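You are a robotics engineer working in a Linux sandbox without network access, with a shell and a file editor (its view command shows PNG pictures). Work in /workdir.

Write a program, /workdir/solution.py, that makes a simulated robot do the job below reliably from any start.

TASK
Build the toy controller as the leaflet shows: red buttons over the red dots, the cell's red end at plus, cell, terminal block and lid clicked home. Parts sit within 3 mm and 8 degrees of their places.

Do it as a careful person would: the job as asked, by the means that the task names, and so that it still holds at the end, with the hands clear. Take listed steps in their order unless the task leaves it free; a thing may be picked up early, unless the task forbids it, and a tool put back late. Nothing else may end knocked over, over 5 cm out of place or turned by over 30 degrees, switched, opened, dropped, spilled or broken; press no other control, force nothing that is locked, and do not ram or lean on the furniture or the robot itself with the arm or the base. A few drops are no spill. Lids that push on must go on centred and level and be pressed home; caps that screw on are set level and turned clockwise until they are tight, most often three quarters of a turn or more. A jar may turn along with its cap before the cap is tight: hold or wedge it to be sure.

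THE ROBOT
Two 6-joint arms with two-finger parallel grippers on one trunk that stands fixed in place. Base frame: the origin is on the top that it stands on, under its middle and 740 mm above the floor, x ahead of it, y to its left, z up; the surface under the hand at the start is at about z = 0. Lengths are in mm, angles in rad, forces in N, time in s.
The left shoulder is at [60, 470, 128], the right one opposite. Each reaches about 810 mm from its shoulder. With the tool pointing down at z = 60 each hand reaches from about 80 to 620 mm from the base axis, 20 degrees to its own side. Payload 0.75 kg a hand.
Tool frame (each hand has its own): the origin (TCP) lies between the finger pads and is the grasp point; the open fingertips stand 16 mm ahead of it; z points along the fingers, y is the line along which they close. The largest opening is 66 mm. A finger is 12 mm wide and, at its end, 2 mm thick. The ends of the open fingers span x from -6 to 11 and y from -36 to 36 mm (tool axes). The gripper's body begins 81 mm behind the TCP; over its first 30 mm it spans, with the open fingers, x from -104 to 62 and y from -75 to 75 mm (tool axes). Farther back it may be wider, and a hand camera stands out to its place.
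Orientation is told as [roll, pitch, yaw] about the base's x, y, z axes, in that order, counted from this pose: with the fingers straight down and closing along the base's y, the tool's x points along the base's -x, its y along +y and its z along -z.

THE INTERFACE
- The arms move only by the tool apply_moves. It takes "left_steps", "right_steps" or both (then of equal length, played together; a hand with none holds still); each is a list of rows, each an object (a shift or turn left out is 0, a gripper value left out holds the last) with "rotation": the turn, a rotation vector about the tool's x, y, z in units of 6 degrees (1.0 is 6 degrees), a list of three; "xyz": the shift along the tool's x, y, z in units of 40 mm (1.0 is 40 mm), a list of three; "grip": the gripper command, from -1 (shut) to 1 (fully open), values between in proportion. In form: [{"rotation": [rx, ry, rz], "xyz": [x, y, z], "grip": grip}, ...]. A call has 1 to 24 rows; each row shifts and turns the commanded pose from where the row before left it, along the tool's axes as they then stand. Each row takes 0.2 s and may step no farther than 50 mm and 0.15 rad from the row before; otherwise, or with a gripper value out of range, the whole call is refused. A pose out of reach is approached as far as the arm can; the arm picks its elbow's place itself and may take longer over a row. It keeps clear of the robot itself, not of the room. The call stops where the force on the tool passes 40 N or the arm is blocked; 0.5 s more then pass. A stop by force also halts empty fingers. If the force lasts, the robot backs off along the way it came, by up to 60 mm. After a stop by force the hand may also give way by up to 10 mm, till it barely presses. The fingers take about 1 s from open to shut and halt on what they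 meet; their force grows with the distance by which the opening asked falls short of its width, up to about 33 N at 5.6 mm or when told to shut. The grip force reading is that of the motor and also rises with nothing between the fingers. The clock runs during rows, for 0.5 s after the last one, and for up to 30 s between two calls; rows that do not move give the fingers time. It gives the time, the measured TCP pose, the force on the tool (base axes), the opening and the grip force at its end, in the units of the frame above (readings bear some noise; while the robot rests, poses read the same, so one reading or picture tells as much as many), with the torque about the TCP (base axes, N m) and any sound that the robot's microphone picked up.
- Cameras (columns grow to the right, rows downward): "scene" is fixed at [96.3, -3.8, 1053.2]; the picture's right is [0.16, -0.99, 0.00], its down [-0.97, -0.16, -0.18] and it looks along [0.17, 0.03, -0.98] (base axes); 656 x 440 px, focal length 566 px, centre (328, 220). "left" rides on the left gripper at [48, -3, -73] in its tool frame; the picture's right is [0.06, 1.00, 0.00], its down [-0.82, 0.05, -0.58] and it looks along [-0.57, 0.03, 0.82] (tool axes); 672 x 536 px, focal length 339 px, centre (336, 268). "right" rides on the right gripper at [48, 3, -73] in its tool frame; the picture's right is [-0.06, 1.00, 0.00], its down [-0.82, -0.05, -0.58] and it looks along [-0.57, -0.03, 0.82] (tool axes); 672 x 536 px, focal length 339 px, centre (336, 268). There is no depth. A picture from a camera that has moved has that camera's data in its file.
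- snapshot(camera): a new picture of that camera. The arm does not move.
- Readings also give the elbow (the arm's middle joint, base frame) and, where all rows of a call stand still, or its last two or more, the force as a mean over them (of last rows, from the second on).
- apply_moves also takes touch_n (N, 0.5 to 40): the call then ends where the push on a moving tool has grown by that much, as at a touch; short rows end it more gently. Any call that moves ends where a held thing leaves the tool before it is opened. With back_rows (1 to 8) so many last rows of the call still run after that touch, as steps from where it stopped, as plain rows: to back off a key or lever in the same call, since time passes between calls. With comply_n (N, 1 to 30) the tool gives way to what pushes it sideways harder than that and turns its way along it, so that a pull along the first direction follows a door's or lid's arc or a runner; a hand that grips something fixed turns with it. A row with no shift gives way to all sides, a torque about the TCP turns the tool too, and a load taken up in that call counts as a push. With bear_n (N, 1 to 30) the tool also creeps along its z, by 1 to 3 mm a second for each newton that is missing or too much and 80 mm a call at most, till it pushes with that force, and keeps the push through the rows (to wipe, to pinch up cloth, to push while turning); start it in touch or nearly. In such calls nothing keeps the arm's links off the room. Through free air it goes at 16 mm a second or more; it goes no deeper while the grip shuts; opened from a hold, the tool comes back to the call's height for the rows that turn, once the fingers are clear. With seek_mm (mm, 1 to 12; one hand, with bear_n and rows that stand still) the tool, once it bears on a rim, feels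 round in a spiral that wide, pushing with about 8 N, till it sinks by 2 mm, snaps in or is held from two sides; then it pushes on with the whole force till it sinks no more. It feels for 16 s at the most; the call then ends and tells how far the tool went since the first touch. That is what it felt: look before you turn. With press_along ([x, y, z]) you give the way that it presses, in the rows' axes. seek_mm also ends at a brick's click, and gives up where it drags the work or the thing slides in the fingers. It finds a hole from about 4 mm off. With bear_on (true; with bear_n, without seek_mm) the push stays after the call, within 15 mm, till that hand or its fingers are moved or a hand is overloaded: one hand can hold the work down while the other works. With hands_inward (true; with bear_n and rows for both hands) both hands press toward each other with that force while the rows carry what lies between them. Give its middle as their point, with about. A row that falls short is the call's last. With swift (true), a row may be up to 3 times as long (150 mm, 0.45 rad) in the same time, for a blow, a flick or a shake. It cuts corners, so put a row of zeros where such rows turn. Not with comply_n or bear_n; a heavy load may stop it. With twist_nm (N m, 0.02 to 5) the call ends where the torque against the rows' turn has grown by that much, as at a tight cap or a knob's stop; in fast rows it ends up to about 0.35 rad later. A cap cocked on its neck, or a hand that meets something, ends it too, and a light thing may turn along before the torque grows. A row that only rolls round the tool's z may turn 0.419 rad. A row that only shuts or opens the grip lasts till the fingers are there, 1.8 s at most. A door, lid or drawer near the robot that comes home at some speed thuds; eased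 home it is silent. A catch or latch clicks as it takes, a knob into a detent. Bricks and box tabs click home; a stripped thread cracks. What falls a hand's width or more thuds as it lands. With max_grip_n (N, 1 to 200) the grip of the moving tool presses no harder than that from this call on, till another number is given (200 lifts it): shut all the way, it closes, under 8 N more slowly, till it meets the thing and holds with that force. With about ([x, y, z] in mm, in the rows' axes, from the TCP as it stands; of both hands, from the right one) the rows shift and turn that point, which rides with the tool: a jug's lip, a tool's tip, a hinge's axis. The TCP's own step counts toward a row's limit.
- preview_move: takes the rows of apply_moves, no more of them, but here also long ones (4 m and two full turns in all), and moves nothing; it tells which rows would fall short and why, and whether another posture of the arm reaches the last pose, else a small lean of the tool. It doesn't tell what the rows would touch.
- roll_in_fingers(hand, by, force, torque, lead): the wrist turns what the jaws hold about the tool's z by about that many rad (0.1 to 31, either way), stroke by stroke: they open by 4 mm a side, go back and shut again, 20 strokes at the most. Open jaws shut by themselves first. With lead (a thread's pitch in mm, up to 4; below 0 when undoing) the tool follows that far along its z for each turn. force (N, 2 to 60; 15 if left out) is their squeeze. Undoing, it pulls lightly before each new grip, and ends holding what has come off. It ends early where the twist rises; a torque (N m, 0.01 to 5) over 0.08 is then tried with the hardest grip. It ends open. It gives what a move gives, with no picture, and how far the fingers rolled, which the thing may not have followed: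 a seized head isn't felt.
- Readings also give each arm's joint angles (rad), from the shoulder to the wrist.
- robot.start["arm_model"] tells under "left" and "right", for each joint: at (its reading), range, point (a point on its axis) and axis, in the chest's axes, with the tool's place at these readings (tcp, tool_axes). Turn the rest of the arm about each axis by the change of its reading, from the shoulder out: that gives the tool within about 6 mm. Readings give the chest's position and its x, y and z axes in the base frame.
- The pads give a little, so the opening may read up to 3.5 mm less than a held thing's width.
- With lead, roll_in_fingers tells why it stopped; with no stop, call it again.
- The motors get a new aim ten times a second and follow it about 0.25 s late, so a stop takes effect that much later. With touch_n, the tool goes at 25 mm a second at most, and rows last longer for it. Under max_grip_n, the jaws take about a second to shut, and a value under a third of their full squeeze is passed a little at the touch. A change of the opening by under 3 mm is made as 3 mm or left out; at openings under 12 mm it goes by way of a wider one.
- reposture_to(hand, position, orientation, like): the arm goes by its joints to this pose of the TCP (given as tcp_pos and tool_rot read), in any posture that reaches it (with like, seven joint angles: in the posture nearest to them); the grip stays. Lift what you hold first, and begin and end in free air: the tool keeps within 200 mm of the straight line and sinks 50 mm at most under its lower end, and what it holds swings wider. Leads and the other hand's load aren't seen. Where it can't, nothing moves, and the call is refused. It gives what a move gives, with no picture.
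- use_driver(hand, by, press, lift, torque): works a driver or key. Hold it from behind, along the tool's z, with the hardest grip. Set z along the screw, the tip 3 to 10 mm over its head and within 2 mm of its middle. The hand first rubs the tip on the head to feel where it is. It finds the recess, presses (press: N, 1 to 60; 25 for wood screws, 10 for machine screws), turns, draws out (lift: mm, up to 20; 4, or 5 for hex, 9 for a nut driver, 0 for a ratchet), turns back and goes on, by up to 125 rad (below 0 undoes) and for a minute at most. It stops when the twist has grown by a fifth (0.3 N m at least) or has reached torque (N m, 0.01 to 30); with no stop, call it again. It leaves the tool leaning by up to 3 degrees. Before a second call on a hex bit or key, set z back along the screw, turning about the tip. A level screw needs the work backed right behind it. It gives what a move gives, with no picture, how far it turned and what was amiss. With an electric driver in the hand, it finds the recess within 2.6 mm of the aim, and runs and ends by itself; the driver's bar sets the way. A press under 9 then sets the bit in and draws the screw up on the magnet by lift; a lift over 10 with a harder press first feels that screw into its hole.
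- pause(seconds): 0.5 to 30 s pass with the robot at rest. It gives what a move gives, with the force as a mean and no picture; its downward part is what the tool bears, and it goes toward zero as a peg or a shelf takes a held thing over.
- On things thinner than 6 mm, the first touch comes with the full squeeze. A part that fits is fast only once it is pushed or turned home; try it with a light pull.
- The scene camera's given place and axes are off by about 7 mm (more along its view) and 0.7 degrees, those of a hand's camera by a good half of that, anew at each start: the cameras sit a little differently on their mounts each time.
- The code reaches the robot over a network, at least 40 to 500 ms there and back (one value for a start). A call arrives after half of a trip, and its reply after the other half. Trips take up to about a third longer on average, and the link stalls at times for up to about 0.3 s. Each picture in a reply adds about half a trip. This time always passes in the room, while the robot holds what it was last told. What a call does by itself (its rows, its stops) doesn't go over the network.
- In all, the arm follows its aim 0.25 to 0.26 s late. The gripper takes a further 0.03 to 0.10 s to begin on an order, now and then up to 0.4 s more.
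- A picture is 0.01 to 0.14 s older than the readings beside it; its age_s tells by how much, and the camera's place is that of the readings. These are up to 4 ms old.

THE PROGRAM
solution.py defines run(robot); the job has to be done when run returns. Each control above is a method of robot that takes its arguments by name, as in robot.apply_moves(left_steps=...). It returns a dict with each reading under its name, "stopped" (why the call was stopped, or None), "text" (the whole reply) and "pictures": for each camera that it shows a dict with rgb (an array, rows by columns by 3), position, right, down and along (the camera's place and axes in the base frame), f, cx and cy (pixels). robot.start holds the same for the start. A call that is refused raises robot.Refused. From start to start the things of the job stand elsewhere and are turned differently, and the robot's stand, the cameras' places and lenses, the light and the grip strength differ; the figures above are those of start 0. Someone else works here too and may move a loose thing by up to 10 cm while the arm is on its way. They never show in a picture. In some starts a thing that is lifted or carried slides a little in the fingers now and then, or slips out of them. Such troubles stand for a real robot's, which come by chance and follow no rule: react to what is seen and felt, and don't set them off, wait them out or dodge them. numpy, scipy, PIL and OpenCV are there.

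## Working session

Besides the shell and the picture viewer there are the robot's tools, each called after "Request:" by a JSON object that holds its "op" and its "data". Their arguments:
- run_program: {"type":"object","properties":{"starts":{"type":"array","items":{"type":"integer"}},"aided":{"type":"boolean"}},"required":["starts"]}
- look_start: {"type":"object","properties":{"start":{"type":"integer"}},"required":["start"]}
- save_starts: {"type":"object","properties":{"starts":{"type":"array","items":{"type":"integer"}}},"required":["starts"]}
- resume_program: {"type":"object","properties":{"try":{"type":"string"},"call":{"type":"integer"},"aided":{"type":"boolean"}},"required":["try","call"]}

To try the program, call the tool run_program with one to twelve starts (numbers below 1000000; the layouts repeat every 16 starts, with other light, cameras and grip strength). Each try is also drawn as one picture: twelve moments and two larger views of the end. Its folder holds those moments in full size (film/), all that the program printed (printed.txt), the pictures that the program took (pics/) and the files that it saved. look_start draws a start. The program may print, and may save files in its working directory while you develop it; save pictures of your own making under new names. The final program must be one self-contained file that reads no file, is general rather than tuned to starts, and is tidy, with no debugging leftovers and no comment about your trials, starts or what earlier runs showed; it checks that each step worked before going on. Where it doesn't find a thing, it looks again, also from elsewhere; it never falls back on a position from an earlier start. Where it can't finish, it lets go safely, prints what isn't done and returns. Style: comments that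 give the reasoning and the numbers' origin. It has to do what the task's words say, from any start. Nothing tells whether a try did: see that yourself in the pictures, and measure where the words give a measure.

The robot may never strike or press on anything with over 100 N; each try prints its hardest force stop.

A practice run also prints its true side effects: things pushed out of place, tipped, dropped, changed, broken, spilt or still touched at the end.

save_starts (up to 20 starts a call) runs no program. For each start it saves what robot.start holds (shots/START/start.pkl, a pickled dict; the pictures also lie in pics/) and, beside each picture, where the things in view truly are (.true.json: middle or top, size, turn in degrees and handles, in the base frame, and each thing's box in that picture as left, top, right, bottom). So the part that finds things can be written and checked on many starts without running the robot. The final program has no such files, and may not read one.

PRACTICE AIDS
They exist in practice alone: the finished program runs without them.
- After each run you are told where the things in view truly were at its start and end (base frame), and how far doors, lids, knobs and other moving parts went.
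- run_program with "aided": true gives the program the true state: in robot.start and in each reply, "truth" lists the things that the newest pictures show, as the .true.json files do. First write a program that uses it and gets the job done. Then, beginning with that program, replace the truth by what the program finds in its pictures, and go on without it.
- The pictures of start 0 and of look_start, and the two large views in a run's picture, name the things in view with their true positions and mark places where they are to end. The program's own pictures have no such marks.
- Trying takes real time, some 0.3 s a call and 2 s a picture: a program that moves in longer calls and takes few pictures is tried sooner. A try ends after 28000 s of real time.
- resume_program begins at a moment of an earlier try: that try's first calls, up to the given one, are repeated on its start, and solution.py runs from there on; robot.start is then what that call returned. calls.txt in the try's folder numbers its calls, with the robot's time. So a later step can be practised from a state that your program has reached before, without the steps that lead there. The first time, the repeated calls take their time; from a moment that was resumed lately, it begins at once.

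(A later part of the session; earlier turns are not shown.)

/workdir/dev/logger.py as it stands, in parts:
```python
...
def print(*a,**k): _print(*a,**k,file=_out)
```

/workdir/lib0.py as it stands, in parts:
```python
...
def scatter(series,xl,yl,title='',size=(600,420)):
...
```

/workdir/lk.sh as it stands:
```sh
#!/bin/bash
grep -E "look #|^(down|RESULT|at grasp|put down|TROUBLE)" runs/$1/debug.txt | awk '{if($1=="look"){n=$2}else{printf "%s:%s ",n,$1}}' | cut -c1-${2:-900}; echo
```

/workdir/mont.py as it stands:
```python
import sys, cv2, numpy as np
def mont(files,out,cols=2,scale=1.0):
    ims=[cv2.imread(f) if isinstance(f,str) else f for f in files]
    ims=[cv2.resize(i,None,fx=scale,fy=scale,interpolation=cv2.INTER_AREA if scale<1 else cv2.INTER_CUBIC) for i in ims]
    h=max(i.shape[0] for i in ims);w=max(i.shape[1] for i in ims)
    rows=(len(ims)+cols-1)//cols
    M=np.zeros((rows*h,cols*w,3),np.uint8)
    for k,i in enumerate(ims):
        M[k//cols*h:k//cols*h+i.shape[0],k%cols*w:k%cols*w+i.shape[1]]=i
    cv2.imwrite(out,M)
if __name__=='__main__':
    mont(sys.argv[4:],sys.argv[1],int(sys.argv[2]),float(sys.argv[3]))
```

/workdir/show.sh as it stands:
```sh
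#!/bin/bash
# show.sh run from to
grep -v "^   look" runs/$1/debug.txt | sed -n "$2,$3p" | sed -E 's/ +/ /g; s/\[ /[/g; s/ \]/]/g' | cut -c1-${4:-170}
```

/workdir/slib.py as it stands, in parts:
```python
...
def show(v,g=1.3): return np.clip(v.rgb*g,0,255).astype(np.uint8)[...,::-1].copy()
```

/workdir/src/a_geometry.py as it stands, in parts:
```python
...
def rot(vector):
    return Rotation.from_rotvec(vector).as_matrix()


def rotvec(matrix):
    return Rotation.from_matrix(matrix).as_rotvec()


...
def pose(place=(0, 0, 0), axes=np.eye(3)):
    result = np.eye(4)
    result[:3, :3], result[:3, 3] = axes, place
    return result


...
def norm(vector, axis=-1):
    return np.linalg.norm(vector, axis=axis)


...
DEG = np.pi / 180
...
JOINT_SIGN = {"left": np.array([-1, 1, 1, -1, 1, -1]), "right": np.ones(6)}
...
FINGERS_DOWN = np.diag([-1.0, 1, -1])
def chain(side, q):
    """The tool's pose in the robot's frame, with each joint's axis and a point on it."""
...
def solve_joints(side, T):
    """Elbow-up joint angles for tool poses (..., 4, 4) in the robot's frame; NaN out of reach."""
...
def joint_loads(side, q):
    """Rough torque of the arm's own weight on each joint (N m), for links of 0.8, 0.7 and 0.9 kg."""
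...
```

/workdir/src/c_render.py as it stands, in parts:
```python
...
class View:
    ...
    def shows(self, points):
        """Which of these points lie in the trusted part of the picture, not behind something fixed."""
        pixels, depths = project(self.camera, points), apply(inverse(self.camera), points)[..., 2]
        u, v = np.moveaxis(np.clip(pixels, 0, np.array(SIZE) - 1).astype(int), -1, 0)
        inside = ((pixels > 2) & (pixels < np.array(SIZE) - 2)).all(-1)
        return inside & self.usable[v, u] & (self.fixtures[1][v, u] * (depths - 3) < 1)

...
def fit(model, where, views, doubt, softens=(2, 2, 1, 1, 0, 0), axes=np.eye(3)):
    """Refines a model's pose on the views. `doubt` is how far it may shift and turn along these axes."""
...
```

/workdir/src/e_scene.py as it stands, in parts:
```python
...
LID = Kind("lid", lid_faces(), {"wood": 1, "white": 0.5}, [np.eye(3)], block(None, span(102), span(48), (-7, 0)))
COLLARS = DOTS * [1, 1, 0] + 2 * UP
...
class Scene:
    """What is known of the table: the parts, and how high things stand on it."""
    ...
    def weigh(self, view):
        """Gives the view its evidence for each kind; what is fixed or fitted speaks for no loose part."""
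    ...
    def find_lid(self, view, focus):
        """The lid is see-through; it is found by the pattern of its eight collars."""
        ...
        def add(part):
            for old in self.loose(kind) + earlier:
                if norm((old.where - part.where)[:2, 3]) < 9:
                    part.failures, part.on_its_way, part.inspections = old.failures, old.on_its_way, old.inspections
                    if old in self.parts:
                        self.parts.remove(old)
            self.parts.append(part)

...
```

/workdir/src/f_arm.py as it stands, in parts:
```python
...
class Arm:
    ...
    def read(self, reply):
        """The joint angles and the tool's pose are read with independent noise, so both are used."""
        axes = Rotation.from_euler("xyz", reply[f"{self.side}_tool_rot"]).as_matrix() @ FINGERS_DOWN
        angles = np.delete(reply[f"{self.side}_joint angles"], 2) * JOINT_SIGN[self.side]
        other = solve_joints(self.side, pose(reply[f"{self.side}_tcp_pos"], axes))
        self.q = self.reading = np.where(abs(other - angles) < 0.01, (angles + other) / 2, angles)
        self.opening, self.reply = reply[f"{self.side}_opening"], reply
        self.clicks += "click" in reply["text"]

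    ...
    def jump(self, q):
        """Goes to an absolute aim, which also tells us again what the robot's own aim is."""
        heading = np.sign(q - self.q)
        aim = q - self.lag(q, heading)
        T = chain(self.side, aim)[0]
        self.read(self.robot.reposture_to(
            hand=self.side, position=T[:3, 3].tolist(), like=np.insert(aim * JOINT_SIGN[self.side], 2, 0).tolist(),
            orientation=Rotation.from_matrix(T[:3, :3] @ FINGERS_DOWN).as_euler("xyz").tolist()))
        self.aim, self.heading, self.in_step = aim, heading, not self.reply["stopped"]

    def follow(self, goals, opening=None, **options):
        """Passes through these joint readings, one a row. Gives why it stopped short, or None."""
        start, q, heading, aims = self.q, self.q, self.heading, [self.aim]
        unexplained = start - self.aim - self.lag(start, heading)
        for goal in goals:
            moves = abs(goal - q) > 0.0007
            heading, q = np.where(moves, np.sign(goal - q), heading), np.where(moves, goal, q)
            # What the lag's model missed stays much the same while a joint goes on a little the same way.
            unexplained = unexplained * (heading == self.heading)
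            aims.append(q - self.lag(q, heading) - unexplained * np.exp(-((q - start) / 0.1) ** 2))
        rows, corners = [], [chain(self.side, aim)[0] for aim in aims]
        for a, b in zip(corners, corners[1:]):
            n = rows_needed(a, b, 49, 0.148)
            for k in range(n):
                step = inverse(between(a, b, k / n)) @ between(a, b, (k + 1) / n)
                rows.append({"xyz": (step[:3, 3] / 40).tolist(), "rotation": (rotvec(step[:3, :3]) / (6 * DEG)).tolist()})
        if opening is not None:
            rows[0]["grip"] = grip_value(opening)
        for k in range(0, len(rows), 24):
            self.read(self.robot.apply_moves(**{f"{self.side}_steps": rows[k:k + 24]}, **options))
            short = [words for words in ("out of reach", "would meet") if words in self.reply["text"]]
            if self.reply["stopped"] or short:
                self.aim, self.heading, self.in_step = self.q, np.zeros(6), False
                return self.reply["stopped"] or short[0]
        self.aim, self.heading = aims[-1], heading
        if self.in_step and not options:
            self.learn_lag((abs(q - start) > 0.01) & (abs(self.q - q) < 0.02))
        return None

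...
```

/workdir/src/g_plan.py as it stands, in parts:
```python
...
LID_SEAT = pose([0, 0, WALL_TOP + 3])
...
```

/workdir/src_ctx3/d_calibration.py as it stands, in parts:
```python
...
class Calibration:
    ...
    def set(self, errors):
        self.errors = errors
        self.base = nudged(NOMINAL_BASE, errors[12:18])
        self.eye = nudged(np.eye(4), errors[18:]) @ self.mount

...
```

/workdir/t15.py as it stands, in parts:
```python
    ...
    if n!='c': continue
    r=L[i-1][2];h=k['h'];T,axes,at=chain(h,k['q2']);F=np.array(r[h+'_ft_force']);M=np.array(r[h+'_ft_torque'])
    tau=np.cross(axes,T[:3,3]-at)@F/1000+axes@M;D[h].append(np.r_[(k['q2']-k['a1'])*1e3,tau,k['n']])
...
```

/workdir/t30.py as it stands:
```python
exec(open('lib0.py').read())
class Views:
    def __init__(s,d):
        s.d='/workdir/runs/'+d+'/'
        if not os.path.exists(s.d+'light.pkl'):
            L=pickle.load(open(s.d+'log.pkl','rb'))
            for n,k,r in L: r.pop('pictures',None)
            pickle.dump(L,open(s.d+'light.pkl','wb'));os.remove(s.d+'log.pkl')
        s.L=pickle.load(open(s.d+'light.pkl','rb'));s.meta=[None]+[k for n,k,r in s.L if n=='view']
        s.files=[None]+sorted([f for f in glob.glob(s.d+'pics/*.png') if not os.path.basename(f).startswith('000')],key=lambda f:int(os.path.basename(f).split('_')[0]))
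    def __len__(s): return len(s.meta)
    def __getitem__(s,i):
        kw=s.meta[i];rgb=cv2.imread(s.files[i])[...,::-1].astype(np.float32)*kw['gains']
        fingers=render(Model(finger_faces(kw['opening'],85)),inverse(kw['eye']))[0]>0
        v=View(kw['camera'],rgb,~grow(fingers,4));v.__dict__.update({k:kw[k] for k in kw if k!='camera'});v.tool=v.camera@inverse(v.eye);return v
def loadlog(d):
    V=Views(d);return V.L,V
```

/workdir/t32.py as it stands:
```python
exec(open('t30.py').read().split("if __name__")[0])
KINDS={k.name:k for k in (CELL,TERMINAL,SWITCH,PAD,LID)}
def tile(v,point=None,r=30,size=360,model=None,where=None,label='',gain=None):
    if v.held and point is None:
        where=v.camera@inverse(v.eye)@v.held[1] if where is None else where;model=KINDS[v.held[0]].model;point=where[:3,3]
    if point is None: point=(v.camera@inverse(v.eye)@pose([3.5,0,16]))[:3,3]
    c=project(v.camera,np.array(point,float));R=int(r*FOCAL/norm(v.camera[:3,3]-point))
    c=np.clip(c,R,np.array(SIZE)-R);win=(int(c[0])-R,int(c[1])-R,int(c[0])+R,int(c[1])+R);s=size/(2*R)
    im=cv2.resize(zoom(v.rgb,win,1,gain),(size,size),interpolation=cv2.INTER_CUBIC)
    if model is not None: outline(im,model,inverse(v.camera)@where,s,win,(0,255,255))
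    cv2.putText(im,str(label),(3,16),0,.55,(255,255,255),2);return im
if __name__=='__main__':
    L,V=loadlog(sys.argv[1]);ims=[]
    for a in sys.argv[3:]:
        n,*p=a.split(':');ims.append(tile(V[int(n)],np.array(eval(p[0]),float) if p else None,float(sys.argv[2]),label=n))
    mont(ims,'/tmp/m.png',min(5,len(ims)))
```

View /tmp/m.png

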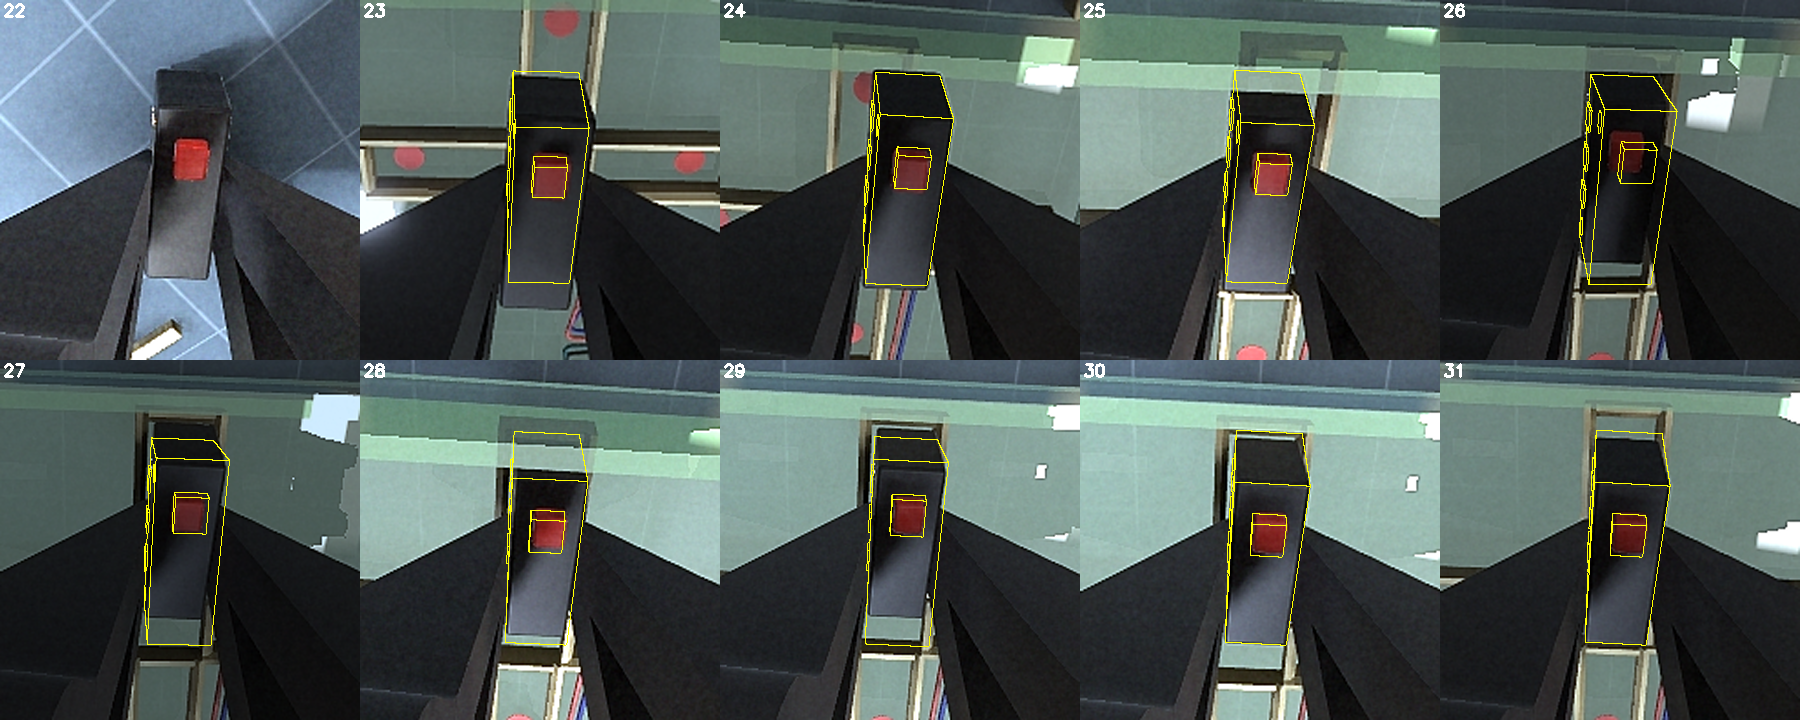

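```bash
cd /workdir; ./show.sh 013_start4 1 400 130 | grep -v -E "^(PRESS (14|20|26)|push (14|26))" | head -n 60; echo =====;  ./show.sh 013_start8 1 400 200 | grep -v -E "^(PRESS (14|20|26)|push (14|26)|fixture|held|align)" | uniq | head -n 24
```

```text
found [1, 1, 8, 1, 8]
PLAN lid [16.73 176.13 19.46] [0. 0. 1.] 1.0 left lid 1.22 None 74.4
take lid [0.53 -0.35 -0.61]
opening 20.5 21.8 33.2
at grasp [-0.39 0.24 -0.99 -0.03 0.13 -0.08] 1.59
held [0.06 0.15 0.86 0.07 1.24 0.02] 0.94 1.59
held [-0.01 0.09 -0.08 -0.51 0.11 -0.23] 0.82 1.51
fixture [-0.04 0.2 -0. 0. 0. -0.03] 0.36
held [-0. -0.02 -0.09 0.09 -0.01 -0.02] 0.08 1.52
fixture [-0.11 0.2 -0. -0. 0. -0.08] 0.31
align 0 [-1.53 0.66 5.08 -0.02 0.05 0.1] 1.62
held [0.01 -0.02 -0.06 0.04 -0.01 0.01] 0.05 1.49
fixture [-0.49 0.26 -0. 0. 0.01 0.02] 0.27
align 1 [2.12 -1.04 7.49 -0.02 -0.28 -0.31] 2.42
held [-0. -0.03 -0.11 0.07 -0.04 0.] 0.09 1.48
fixture [-0.48 0.27 -0. 0. 0.01 -0.01] 0.25
align 2 [0.26 -0.04 6.08 -0.25 -0.08 0.06] 0.32
held [-0.03 0.03 0.02 -0.07 -0.17 0.] 0.11 1.49
fixture [-0.42 0.79 0. 0. 0.01 0.09] 0.23
down [-0.25 0.93 0.32 0.12 -0.14 0.27] [-1.0, -0.4, 3.8] 0
push 8 [0.78 1.3 -1.38 0.32 -0.47 0.3] 0
 TEXT heard: snap
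push 20 [1.45 0.93 -2.23 0.64 -0.91 0.23] 0
push 30 [1.38 1.24 -2.55 0.91 -1.16 0.27] 0
fixture [-0.52 0.77 0. -0. 0.01 0.04] 0.21
RESULT lid [-0.03 0.48 -2.55 0.17 1.04 0.08] 1.87 1.42 0.56
PRESS 8 [1.08 -0.06 3.25 0.05 -0.56 0.17] 0
PRESS 30 [6.28 3.21 -1.61 1.15 -2.83 0.43] 0
fixture [0.2 -0.03 -0. -0. 0. -0.02] 0.21
RESULT lid [-0.32 0.78 -1.14 2.13 -1.08 0.66] 1.65 1.29 -0.1
PLAN key pad [231.72 85.16 27.02] [0. -0. 1.] 0.92 right left key pad 1 1.24 None 44.8
take key pad [0.24 -0.87 0.48]
opening 20.9 22 33.3
at grasp [0.35 -0.08 0.08 0.11 0.23 0.57] 0.43
held [-1.87 -0.55 3.57 -0.82 -1.23 0.4] 0.63 0.35
held [0.34 -1.12 -0.37 0.29 0.7 -2.67] 1.26 0.61
fixture [0.5 -0.01 -0. -0. 0. -0.04] 0.31
held [-0.95 -0.39 1.35 0.3 0.7 -1.78] 0.52 0.68
fixture [1.02 -0.46 -0. 0. 0. -0.1] 0.28
align 0 [-3.23 -0.44 8.81 0.31 -1.27 2.66] 3.15
held [0.64 -0.68 -1.18 0.43 0.78 -0.22] 0.81 0.82
fixture [0.71 -0.45 -0. -0. 0. -0.01] 0.25
align 1 [4.52 1.86 11.79 0.79 -3.04 -0.49] 5.41
held [-1.92 -0.77 3.82 -0.67 -5.4 0.52] 0.96 0.51
fixture [0.51 -0.21 -0. 0. 0. -0.06] 0.24
align 2 [-4.08 4.17 12.5 0.19 8.87 -1.36] 6.71
held [-1.08 -0.8 1.55 -0.98 0.51 -0.41] 0.64 0.36
fixture [1.24 -0.47 -0. -0. 0. -0.04] 0.22
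align 3 [-2.55 2.24 15.92 -1.67 -0.03 1.06] 2.64
held [-0.5 -0.41 0.9 -0.86 0.19 0.1] 0.29 0.38
fixture [1.42 -0.82 -0. -0. 0. -0.04] 0.21
align 4 [0.37 -0.09 9.52 0.01 -0.47 -0.2] 0.52
held [-0.5 -0.05 0.92 -0.69 -0.07 0.22] 0.18 0.37
fixture [1.59 -0.96 -0. -0. 0. -0.03] 0.2
down [0.52 0.25 3.88 0.11 -0.3 -0.29] [1.0, 5.5, 5.9] 0
fixture [1.64 -0.74 -0. -0. 0. -0.03] 0.19
RESULT left key pad 1 [-2.02 -0.99 1.27 0.22 2.35 5.7] 2.97 1.23 -0.5
PLAN key pad [255.8 177.28 26.92] [0. -0. 1.] 0.92 right left key pad 4 1.03 None 184.5
take key pad [0.38 -1.39 -1.42]
opening 11.9 13 33.1
=====
found [1, 1, 8, 1, 8]
PLAN lid [42.4 146.84 19.67] [0. -0. 1.] 1.0 right lid 1.0 None 36.2
take lid [0.36 -0.17 -0.47]
opening 20.6 21.8 27.3
at grasp [-0.42 0.04 -1.9 0. -0.12 -0.26] 1.24
down [-0.35 0.56 0.8 0.28 -0.11 -0.01] [0.6, 1.2, 3.4] 0
push 8 [0.09 0.7 -0.43 0.43 -0.02 -0.02] 0
 TEXT heard: snap
push 20 [-0.03 0.65 -1.59 0.64 0.39 -0.04] 0
push 30 [-0.05 0.71 -1.89 0.72 0.57 -0.04] 0
RESULT lid [0.14 0.07 -1.08 0.32 0.74 0.01] 1.24 1.35 0.8
PRESS 8 [-1.37 0.45 -4.11 -0.09 0.41 0.1] 0
PRESS 30 [-6.33 4.91 -13.98 1.12 2.34 0.03] 0
RESULT lid [0.2 0.69 0.26 1.25 0.37 -0.15] 0.97 1.44 -0.23
PLAN key pad [184.71 152.18 27.02] [0. 0. 1.] 0.89 right right key pad 2 0.59 None 157.9
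take key pad [0.8 0.52 -0.24]
opening 11.8 13 27.0
at grasp [-0.83 -0.68 -0.62 -0.01 -0.47 2.01] 2.71
down [-12.26 -2.67 -4.63 10.04 14.42 5.09] [0.1, 2.0, 3.0] 0
down [0.06 4.5 12.09 0.36 0.74 -0.44] [-11.2, -4.8, 25.4] 0
down [0.45 0.13 12.89 -0.37 0.77 0.1] [-11.8, -5.7, 26.1] 0
down [0.11 3.12 12.66 0.24 0.88 -0.39] [-9.4, -4.9, 24.1] 0
TROUBLE the key pad doesn't go into its place
 TEXT right hand out of reach, approached as far as the arm can: row 10 (row 10: the arm would meet the robot's body; short by 23.0 mm and 0.14 rad)
```

```bash
cd /workdir; ./show.sh 013_start4 1 400 200 | grep -v -E "^(PRESS|push|fixture|held|align)" | tail -n 14; grep "look #" runs/013_start4/debug.txt | tail -n 14 | cut -c1-60 | tr -s ' ' | tr '\n' ';'; python3 mont.py /tmp/m.png 3 0.8 runs/013_start4/film/0[6-9]*.png runs/013_start4/film/1*.png; ls runs/013_start4/film;  ./show.sh 013_start8 1 500 220 | grep -E "TEXT|TROUBLE" | uniq | head -n 8
```

```text
RESULT left key pad 4 [-0.22 0.52 -7.14 -7.97 2.77 -2.6] 3.85 0.71 -0.53
PLAN key pad [253.73 28.16 26.96] [-0. 0. 1.] 0.92 right left key pad 2 1.31 None 217.0
take key pad [0.81 -0.17 -0.83]
opening 11.9 13 32.7
at grasp [-0.28 -0.35 -1.87 0.46 0.2 1.29] 2.06
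down [-0.62 1.77 4.47 0.35 0.2 -0.62] [0.1, -1.3, 4.0] 0
RESULT left key pad 2 [-5.32 -0.05 -5.35 -5.73 -13.68 -0.48] 3.36 2.26 0.23
PLAN key pad [194.77 157.18 27.01] [0. 0.01 1.] 0.9 right left key pad 3 1.51 None 258.3
take key pad [0.94 0.24 -0.08]
opening 20.9 22 33.1
at grasp [-0.62 -0.13 -1.03 0.27 -0.26 0.73] 0.67
down [-2.38 -1.77 3.11 -0.14 0.42 -0.08] [-0.8, -1.3, 1.3] 0
RESULT left key pad 3 [-2.34 1.06 -2.4 -5.72 5.75 7.49] 1.98 0.33 -0.7
END
 look #56 right grid [-0.03 0.16 0. ] call 148 cpu 60; look #57 right grid [-0.28 0.07 -0.07] call 150 cpu 61; look #58 right grid [ 0.15 0.23 -0.08] call 153 cpu 61; look #59 right grid [-0.37 0.58 0.54] call 155 cpu 61; look #60 right grid [-0.07 0.47 0.31] call 159 cpu 62; look #61 right NOGRID [0.1 0.26 0.1 ] call 162 cpu 63; look #62 right NOGRID [ 0.18 0.23 -0.35] call 164 cpu 63; look #63 right NOGRID [0.07 0.02 0.14] call 166 cpu 63; look #64 right NOGRID [0.1 0.24 0.21] call 168 cpu 63; look #65 right NOGRID [ 0.19 0.12 -0.04] call 170 cpu 63; look #66 right NOGRID [0.14 0.39 0.03] call 172 cpu 64; look #67 right NOGRID [0.17 0.21 0.04] call 174 cpu 64; look #68 right NOGRID [0.06 0.13 0.17] call 176 cpu 64; look #69 right NOGRID [0.02 0.05 0.14] call 179 cpu 64;00_0s.png
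01_21s.png
02_43s.png
03_61s.png
04_79s.png
05_97s.png
06_127s.png
07_150s.png
08_178s.png
09_214s.png
10_253s.png
11_296s.png
 TEXT heard: snap
TROUBLE the key pad doesn't go into its place
 TEXT right hand out of reach, approached as far as the arm can: row 10 (row 10: the arm would meet the robot's body; short by 23.0 mm and 0.14 rad)
TROUBLE the right arm stopped: out of reach
 TEXT right hand out of reach, approached as far as the arm can: row 1 (row 1: the arm would meet the robot's body; short by 9.0 mm and 0.0 rad)
 TEXT right hand out of reach, approached as far as the arm can: row 2 (row 2: the arm would meet the robot's body; short by 9.0 mm and 0.052 rad)
TROUBLE the right arm stopped: out of reach
 TEXT right hand out of reach, approached as far as the arm can: row 2 (row 2: the arm would meet the robot's body; short by 21.0 mm and 0.122 rad)
```

View /tmp/m.png

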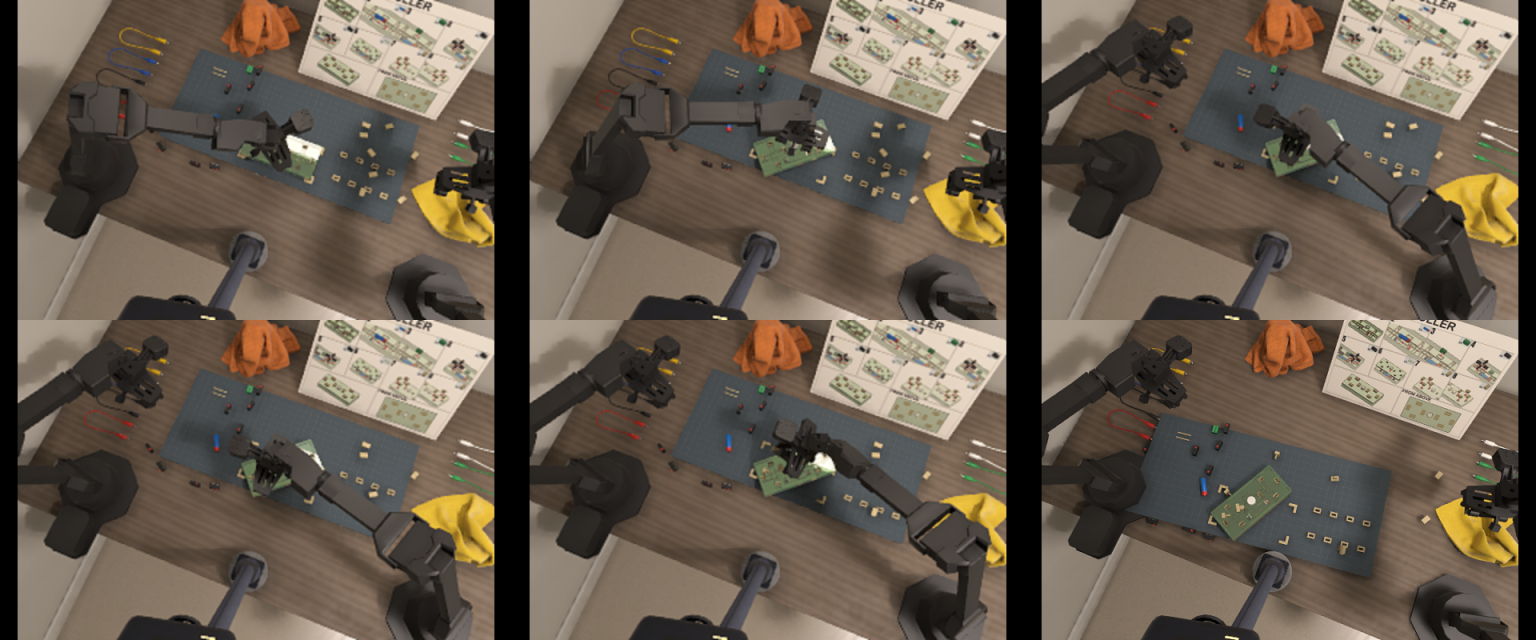

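```bash
cd /workdir; cat > t33.py <<'E'
exec(open('t30.py').read())
L,V=loadlog(sys.argv[1]);side=sys.argv[2];a,b=map(int,sys.argv[3].split('-'))
c=0;s=0
for n,k,r in L:
    if n in('view','start'): continue
    c+=1;s+=n=='snapshot'
    if a<=c<=b:
        if n=='snapshot': print(c,'snap',s,[(t['centre'],t['yaw'],t['tilt']) for t in r.get('truth',[]) if sys.argv[4] in t['name']][:2]);continue
        print(c,n,len(k.get(side+'_steps',[])),{x:k[x] for x in k if x in('bear_n',)},[x['grip'] for x in k.get(side+'_steps',[]) if 'grip' in x],r['t'],r[side+'_tcp_pos'],r[side+'_tool_rot'],r[side+'_opening'],r[side+'_ft_force'],r['stopped'])
if len(sys.argv)>5: mont([np.clip(V[int(i)].rgb*1.1,0,255).astype(np.uint8)[...,::-1].copy() for i in sys.argv[5:]],'/tmp/m.png',3,0.7)
E
python3 t33.py 013_start4 left 60-78 lid; python3 t33.py 013_start4 right 158-165 lid 29 30 31 59 60 61
```

```text
60 apply_moves 6 {} [] 104.4 [285.8, 20.5, 63.9] [0.004, -0.356, -0.759] 20.5 [0.4, -1.3, 1.1] None
61 snap 27 []
62 apply_moves 4 {} [] 107.5 [287.2, 20.7, 58.5] [0.009, -0.36, -0.754] 20.5 [-1.0, -0.4, 3.8] None
63 snap 28 []
64 apply_moves 10 {'bear_n': 8} [] 111.8 [287.5, 20.1, 56.8] [0.007, -0.368, -0.754] 20.5 [-2.3, 0.7, 10.1] None
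65 apply_moves 10 {'bear_n': 14} [] 114.4 [287.0, 19.9, 55.8] [0.005, -0.372, -0.754] 20.5 [-5.2, 7.5, 14.9] None
66 apply_moves 10 {'bear_n': 20} [] 117.0 [287.0, 19.6, 55.8] [0.005, -0.377, -0.754] 20.7 [-6.0, 10.5, 20.3] None
67 apply_moves 10 {'bear_n': 26} [] 119.6 [287.0, 19.6, 55.7] [0.005, -0.38, -0.754] 20.7 [-8.0, 14.1, 26.7] None
68 apply_moves 10 {'bear_n': 30} [] 122.2 [287.0, 19.5, 55.6] [0.005, -0.384, -0.754] 20.7 [-10.3, 16.1, 31.7] None
69 apply_moves 1 {} [-0.06666666666666665] 123.2 [284.2, 16.0, 55.1] [-0.005, -0.391, -0.754] 30.8 [-9.8, 13.4, 26.8] None
70 apply_moves 4 {} [] 124.6 [284.8, 23.5, 61.3] [0.025, -0.328, -0.757] 30.6 [0.2, -1.4, -3.5] None
71 snap 29 []
72 reposture_to 0 {} [] 127.2 [285.1, 23.5, 62.0] [0.023, -0.328, -0.757] 30.6 [0.6, -0.9, -0.2] None
73 apply_moves 10 {} [-1.0] 129.9 [290.7, 19.4, 81.1] [0.028, 0.0, 0.03] 20.5 [-0.6, -0.4, 2.2] None
74 snap 30 [([286.0, 14.0, 59.0], -47.0, 10)]
75 apply_moves 5 {} [] 131.7 [290.5, 19.5, 71.7] [0.026, 0.0, 0.033] 20.5 [0.8, -1.0, 8.0] None
76 apply_moves 10 {'bear_n': 8} [] 134.3 [290.7, 19.2, 71.5] [0.022, -0.002, 0.036] 20.5 [1.3, -3.3, 11.5] None
77 apply_moves 10 {'bear_n': 14} [] 136.9 [291.1, 18.4, 71.3] [0.014, -0.003, 0.036] 20.5 [0.7, -2.2, 14.8] None
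78 apply_moves 10 {'bear_n': 20} [] 139.5 [292.2, 17.5, 66.7] [0.004, -0.009, 0.038] 20.5 [-1.2, 1.6, 16.8] None
158 apply_moves 1 {} [-1.0] 268.1 [440.4, -175.7, 42.4] [-0.073, -0.394, 0.032] 20.9 [-0.6, 0.0, 3.5] None
159 snap 60 []
160 apply_moves 3 {} [] 269.6 [439.8, -176.4, 65.6] [-0.075, -0.389, 0.024] 20.9 [0.6, 0.4, -3.0] None
161 apply_moves 16 {} [] 273.5 [325.9, 82.8, 87.9] [-0.115, -0.3, 1.634] 20.9 [8.7, -4.3, 3.5] None
162 snap 61 []
163 apply_moves 6 {} [] 275.7 [329.1, 83.1, 67.8] [-0.145, -0.244, 1.625] 20.9 [6.5, -8.3, 2.4] None
164 snap 62 []
165 apply_moves 7 {} [] 278.0 [263.6, 111.0, 64.9] [-0.079, -0.265, 1.691] 20.9 [4.7, -0.5, 2.6] None
```

View /tmp/m.png

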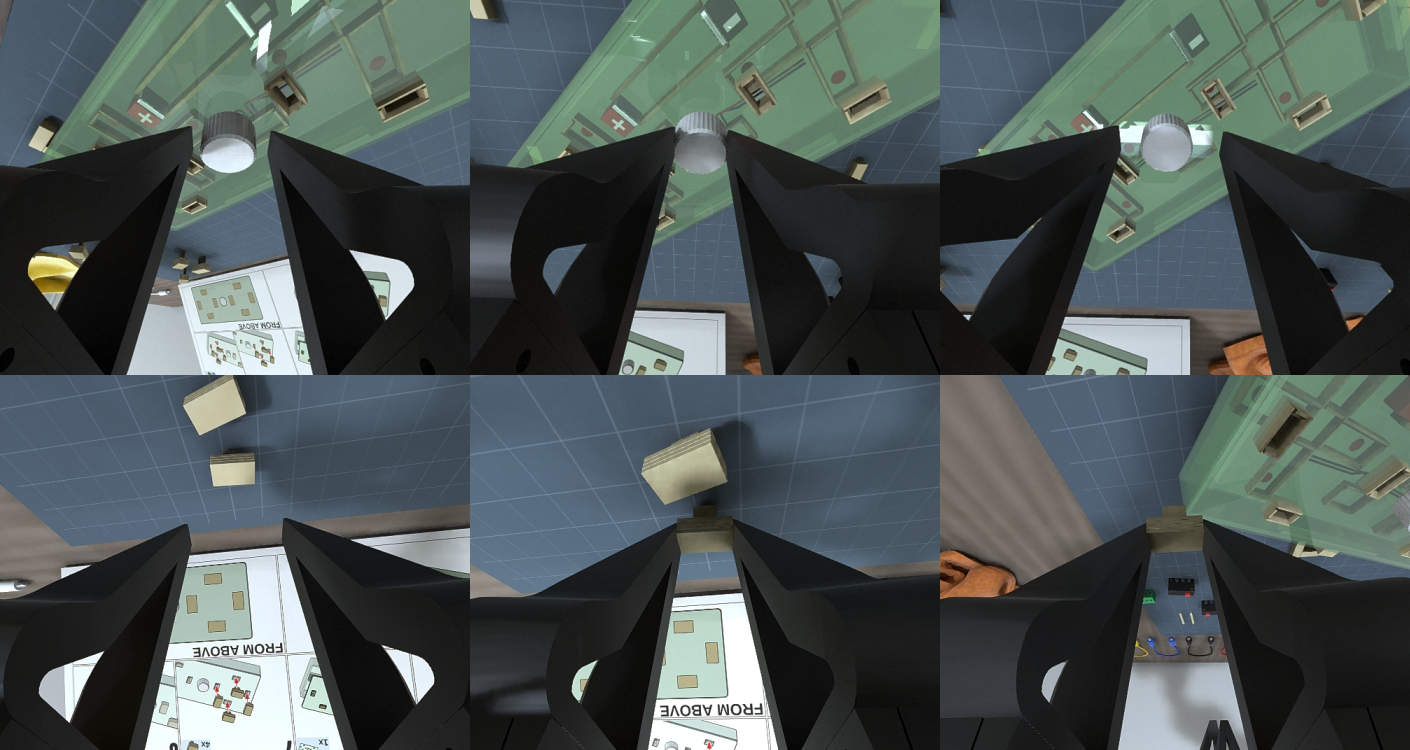

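```bash
cd /workdir
cat > t34.py <<'E'
exec(open('t30.py').read())
def replay(d):
    L,V=loadlog(d);out=[];cmd={'left':None,'right':None};last={}
    for n,k,r in L:
        if n=='view':
            if k['side'] in last and k['good']: last[k['side']]['qv']=k['q'];last[k['side']]['held']=k['held']
            continue
        for side in cmd:
            if n=='reposture_to' and k['hand']==side: cmd[side]=pose(k['position'],Rotation.from_euler('xyz',k['orientation']).as_matrix()@FINGERS_DOWN);path=[cmd[side]]*2
            elif n=='apply_moves' and side+'_steps' in k:
                if cmd[side] is None: continue
                path=[cmd[side]]
                for s in k[side+'_steps']:
                    cmd[side]=cmd[side]@pose(np.array(s.get('xyz',[0,0,0]))*40,rot(np.array(s.get('rotation',[0,0,0]))*6*DEG));path.append(cmd[side])
                if 'bear_n' in k or r['stopped'] or 'out of reach' in r['text']: cmd[side]=None;last.pop(side,None);continue
            else: continue
            q=np.delete(r[side+'_joint angles'],2)*JOINT_SIGN[side];T,ax,at=chain(side,q)
            F=np.array(r[side+'_ft_force']);M=np.array(r[side+'_ft_torque']);tau=np.cross(ax,(T[:3,3]-at)/1000)@F+ax@M
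            e=dict(side=side,aims=solve_joints(side,np.array(path)),q=q,tau=tau,F=F,n=len(path)-1,t=r['t']);e['aim']=e['aims'][-1];out.append(e);last[side]=e
    return out
if __name__=='__main__':
    for d in ('013_start1','013_start3','013_start8','013_start0','013_start9'):
        E=replay(d)
        for side in('left','right'):
            S=[e for e in E if e['side']==side]
            if len(S)<40: continue
            D=np.array([e['aim']-e['q'] for e in S])*1000;T=np.array([e['tau'] for e in S]);G=np.array([joint_loads(side,e['q']) for e in S]);res=[]
            for j in range(6):
                A=np.c_[T[:,j],np.ones(len(S)),G[:,j]];c=np.linalg.lstsq(A,D[:,j],rcond=None)[0];res.append('%.1f/%.1f/%.1f(%.1f)'%(*c,(A@c-D[:,j]).std()))
            print(d,side,len(S),' '.join(res))
E
python3 t34.py
```

```text
013_start1 left 810 -8.6/-2.3/0.0(4.0) -3.7/-4.6/-1.8(8.4) -3.5/2.8/-3.1(7.7) -12.5/-0.4/-20.7(3.9) -3.6/-2.8/-7.9(7.4) -57.3/-0.5/-0.0(4.0)
013_start1 right 111 -9.3/-0.1/0.0(7.5) -3.4/14.8/-0.7(37.2) -3.8/34.6/-4.9(36.4) -22.1/3.8/48.8(13.2) -3.4/-0.7/18.1(11.7) -60.8/-3.6/0.0(11.9)
013_start3 left 355 -6.7/1.5/0.0(4.6) nan/nan/nan(nan) nan/nan/nan(nan) nan/nan/nan(nan) nan/nan/nan(nan) nan/nan/nan(nan)
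013_start3 right 152 -8.1/-3.0/0.0(4.6) -4.4/-3.8/-1.7(8.1) -4.3/9.9/-5.2(7.2) -9.1/0.9/-26.6(3.2) -1.2/-2.3/-7.4(5.9) -52.6/1.9/-0.0(4.7)
013_start8 right 114 -6.2/-2.2/0.0(3.2) -5.1/-7.7/-0.9(5.4) -5.1/-1.6/-1.9(3.1) -1.4/1.4/-11.5(2.1) -1.1/-0.4/-3.6(3.4) -34.8/-0.1/-0.0(3.4)
013_start0 left 61 -0.8/-1.2/0.0(4.4) -5.0/-12.1/-0.5(7.5) -3.7/17.6/-7.4(5.1) -4.0/1.5/-15.2(3.9) -1.3/-0.8/-7.9(4.2) -70.1/-2.1/-0.0(3.6)
013_start9 left 64 -5.7/1.8/0.0(5.6) -3.9/-13.6/-0.5(9.3) -3.1/-0.5/-2.0(5.5) 1.9/0.5/-15.3(3.7) 0.1/-1.9/-12.5(4.2) -76.6/-0.3/0.0(3.4)
```

```bash
cd /workdir; cat > t35.py <<'E'
exec(open('t34.py').read().split("if __name__")[0])
E={d:replay(d) for d in ('013_start1','013_start3','013_start8','013_start0','013_start9','013_start4')}
pickle.dump(E,open('/tmp/E.pkl','wb'))
S=[e for d in E for e in E[d] if norm(e['F'])>13 and np.isfinite(e['aim']).all() and abs(e['aim']-e['q']).max()<0.25];print(len(S))
D=np.array([e['aim']-e['q'] for e in S])*1000;T=np.array([e['tau'] for e in S]);ims=[]
for j in range(6):
    xl=np.percentile(T[:,j],[0,100]);yl=np.percentile(D[:,j],[0,100]);ims.append(scatter([(T[:,j],D[:,j],(200,0,0),'.')],xl,yl,'j%d'%(j+1),(440,300)))
mont(ims,'/tmp/m.png',3)
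# repeatability of the arrival cycle
for d in E:
    R=[];Dr=[];prev=None
    for e in E[d]:
        if 'qv' in e and e['n']==6 and e.get('held') and abs(e['aims'][0]-e['aim']).max()<0.04 and norm(e['F'])<7:
            lag=e['qv']-e['aim'];hd=np.sign(e['aims'][-1]-e['aims'][-3])
            if prev is not None and (hd==prev[1]).all() and abs(prev[2]-e['aim']).max()<0.04:
                R.append(np.r_[(lag-prev[0])*1000,(chain(e['side'],e['aim']+lag)[0]-chain(e['side'],e['aim']+prev[0])[0])[:3,3]])
            prev=lag,hd,e['aim']
        else: prev=None
    if R: print(d,len(R),np.median(abs(np.array(R)),0)*1.48/1.414)
E
python3 t35.py
```

```text
125
013_start1 6 [0.68 2.44 2.28 1.95 2.75 3.42 0.65 0.42 1.03]
013_start3 32 [1.51 2.97 4.57 2.89 4.2  2.73 0.59 0.85 0.83]
013_start8 2 [0.96 1.05 1.06 4.49 1.67 5.54 0.99 0.57 0.28]
013_start0 3 [2.4  2.2  4.31 2.24 1.1  4.82 0.64 0.45 0.46]
013_start9 3 [0.38 1.68 1.42 1.18 1.27 1.87 0.27 0.16 0.54]
013_start4 5 [2.3  1.47 2.07 3.56 2.73 3.18 1.05 0.47 0.61]
```

View /tmp/m.png

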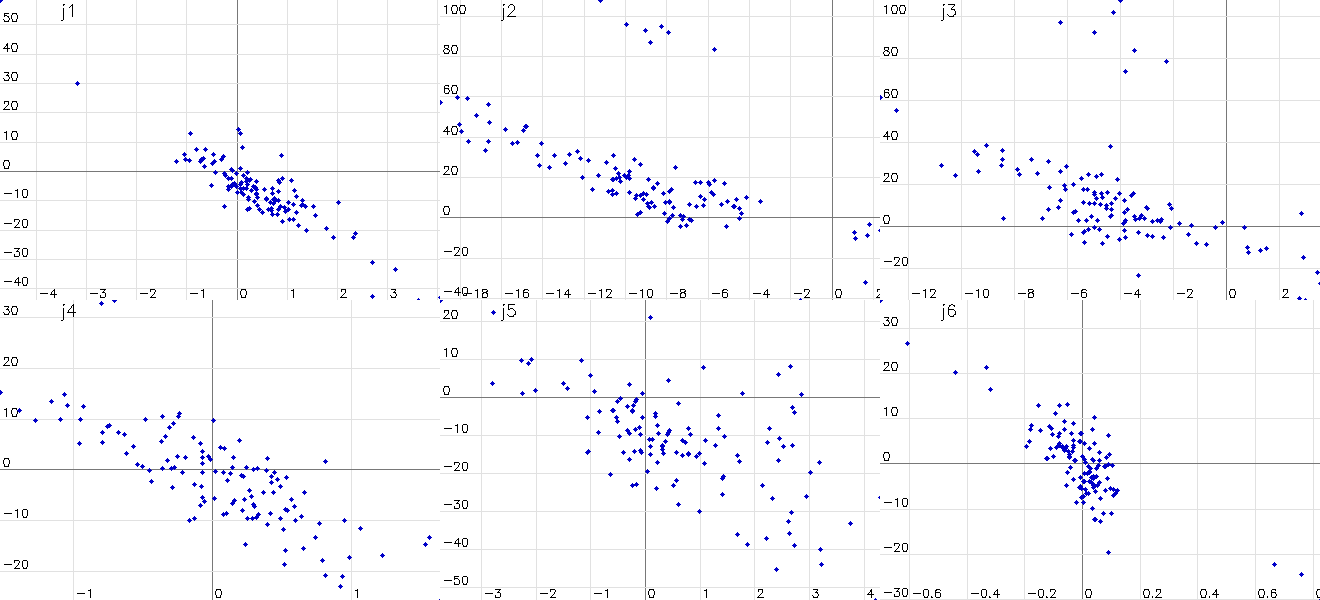

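```bash
cd /workdir; cat > t36.py <<'E'
exec(open('t30.py').read())
for d in ('013_start8','013_start1','013_start3'):
    L,V=loadlog(d);seen=set()
    for i,(n,k,r) in enumerate(L):
        if r and 'out of reach' in r.get('text',''):
            side='left' if 'left_steps' in k else 'right';key=tuple(np.round(r[side+'_joint angles'],1))
            if key not in seen and len(seen)<5: print(d,side,np.delete(r[side+'_joint angles'],2)*JOINT_SIGN[side],r[side+'_tcp_pos'],r['text'].split('(row')[1].split(')')[0][:90])
            seen.add(key)
for d,ids,z0 in (('013_start4',range(1,23),19),('013_start8',range(1,22),19),('013_start8',(28,30),40),('013_start4',(29,),40)):
    L,V=loadlog(d);sc=Scene();views=[]
    if z0<30:
        w=pose({'013_start4':[16.73,176.13,19],'013_start8':[42.4,146.84,19]}[d])
        for i in ids:
            v=V[i]
            if v.good and norm(v.camera[:3,3]-w[:3,3])<260 and v.shows(w[:3,3]+COLLARS).sum()>5: views.append(v)
        sc.weigh(views[-1]);sc.find_lid(views[-1],None)
        if not sc.parts: sc.weigh(views[0]);sc.find_lid(views[0],None)
        w=sc.parts[0].where
    else: views=[V[i] for i in ids];w=LID_SEAT
    w=fit(LID.model,w,views,[3,3,3,.003,.003,.05],(3,2,2,1,1,1,0,0,0));print(d,len(views),w[:3,3],rotvec(w[:3,:3])*57)
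E
python3 t36.py
```

```text
013_start8 right [ 0.31 -0.03  2.47  0.37  1.52 -2.46] [141.3, -367.5, 73.6]  10: the arm would meet the robot's body; short by 23.0 mm and 0.14 rad
013_start8 right [ 0.31 -0.06  2.46  0.35  1.55 -2.46] [140.7, -371.2, 79.3]  2: the arm would meet the robot's body; short by 9.0 mm and 0.052 rad
013_start8 right [ 0.33 -0.14  2.43  0.22  1.68 -2.42] [138.5, -397.1, 105.4]  2: the arm would meet the robot's body; short by 21.0 mm and 0.122 rad
013_start8 right [ 0.33 -0.15  2.43  0.19  1.68 -2.43] [140.0, -403.2, 104.2]  1: the arm would meet the robot's body; short by 23.0 mm and 0.122 rad
013_start4 1 [ 16.85 176.11  19.38] [ 0.29  0.09 -7.42]
013_start8 1 [ 42.87 147.07  19.7 ] [  0.31   0.43 -14.1 ]
013_start8 2 [ 0.43  0.31 40.02] [-0.14  0.47 -0.07]
013_start4 1 [-0.57  1.07 38.61] [ 0.27  0.5  -0.4 ]
```

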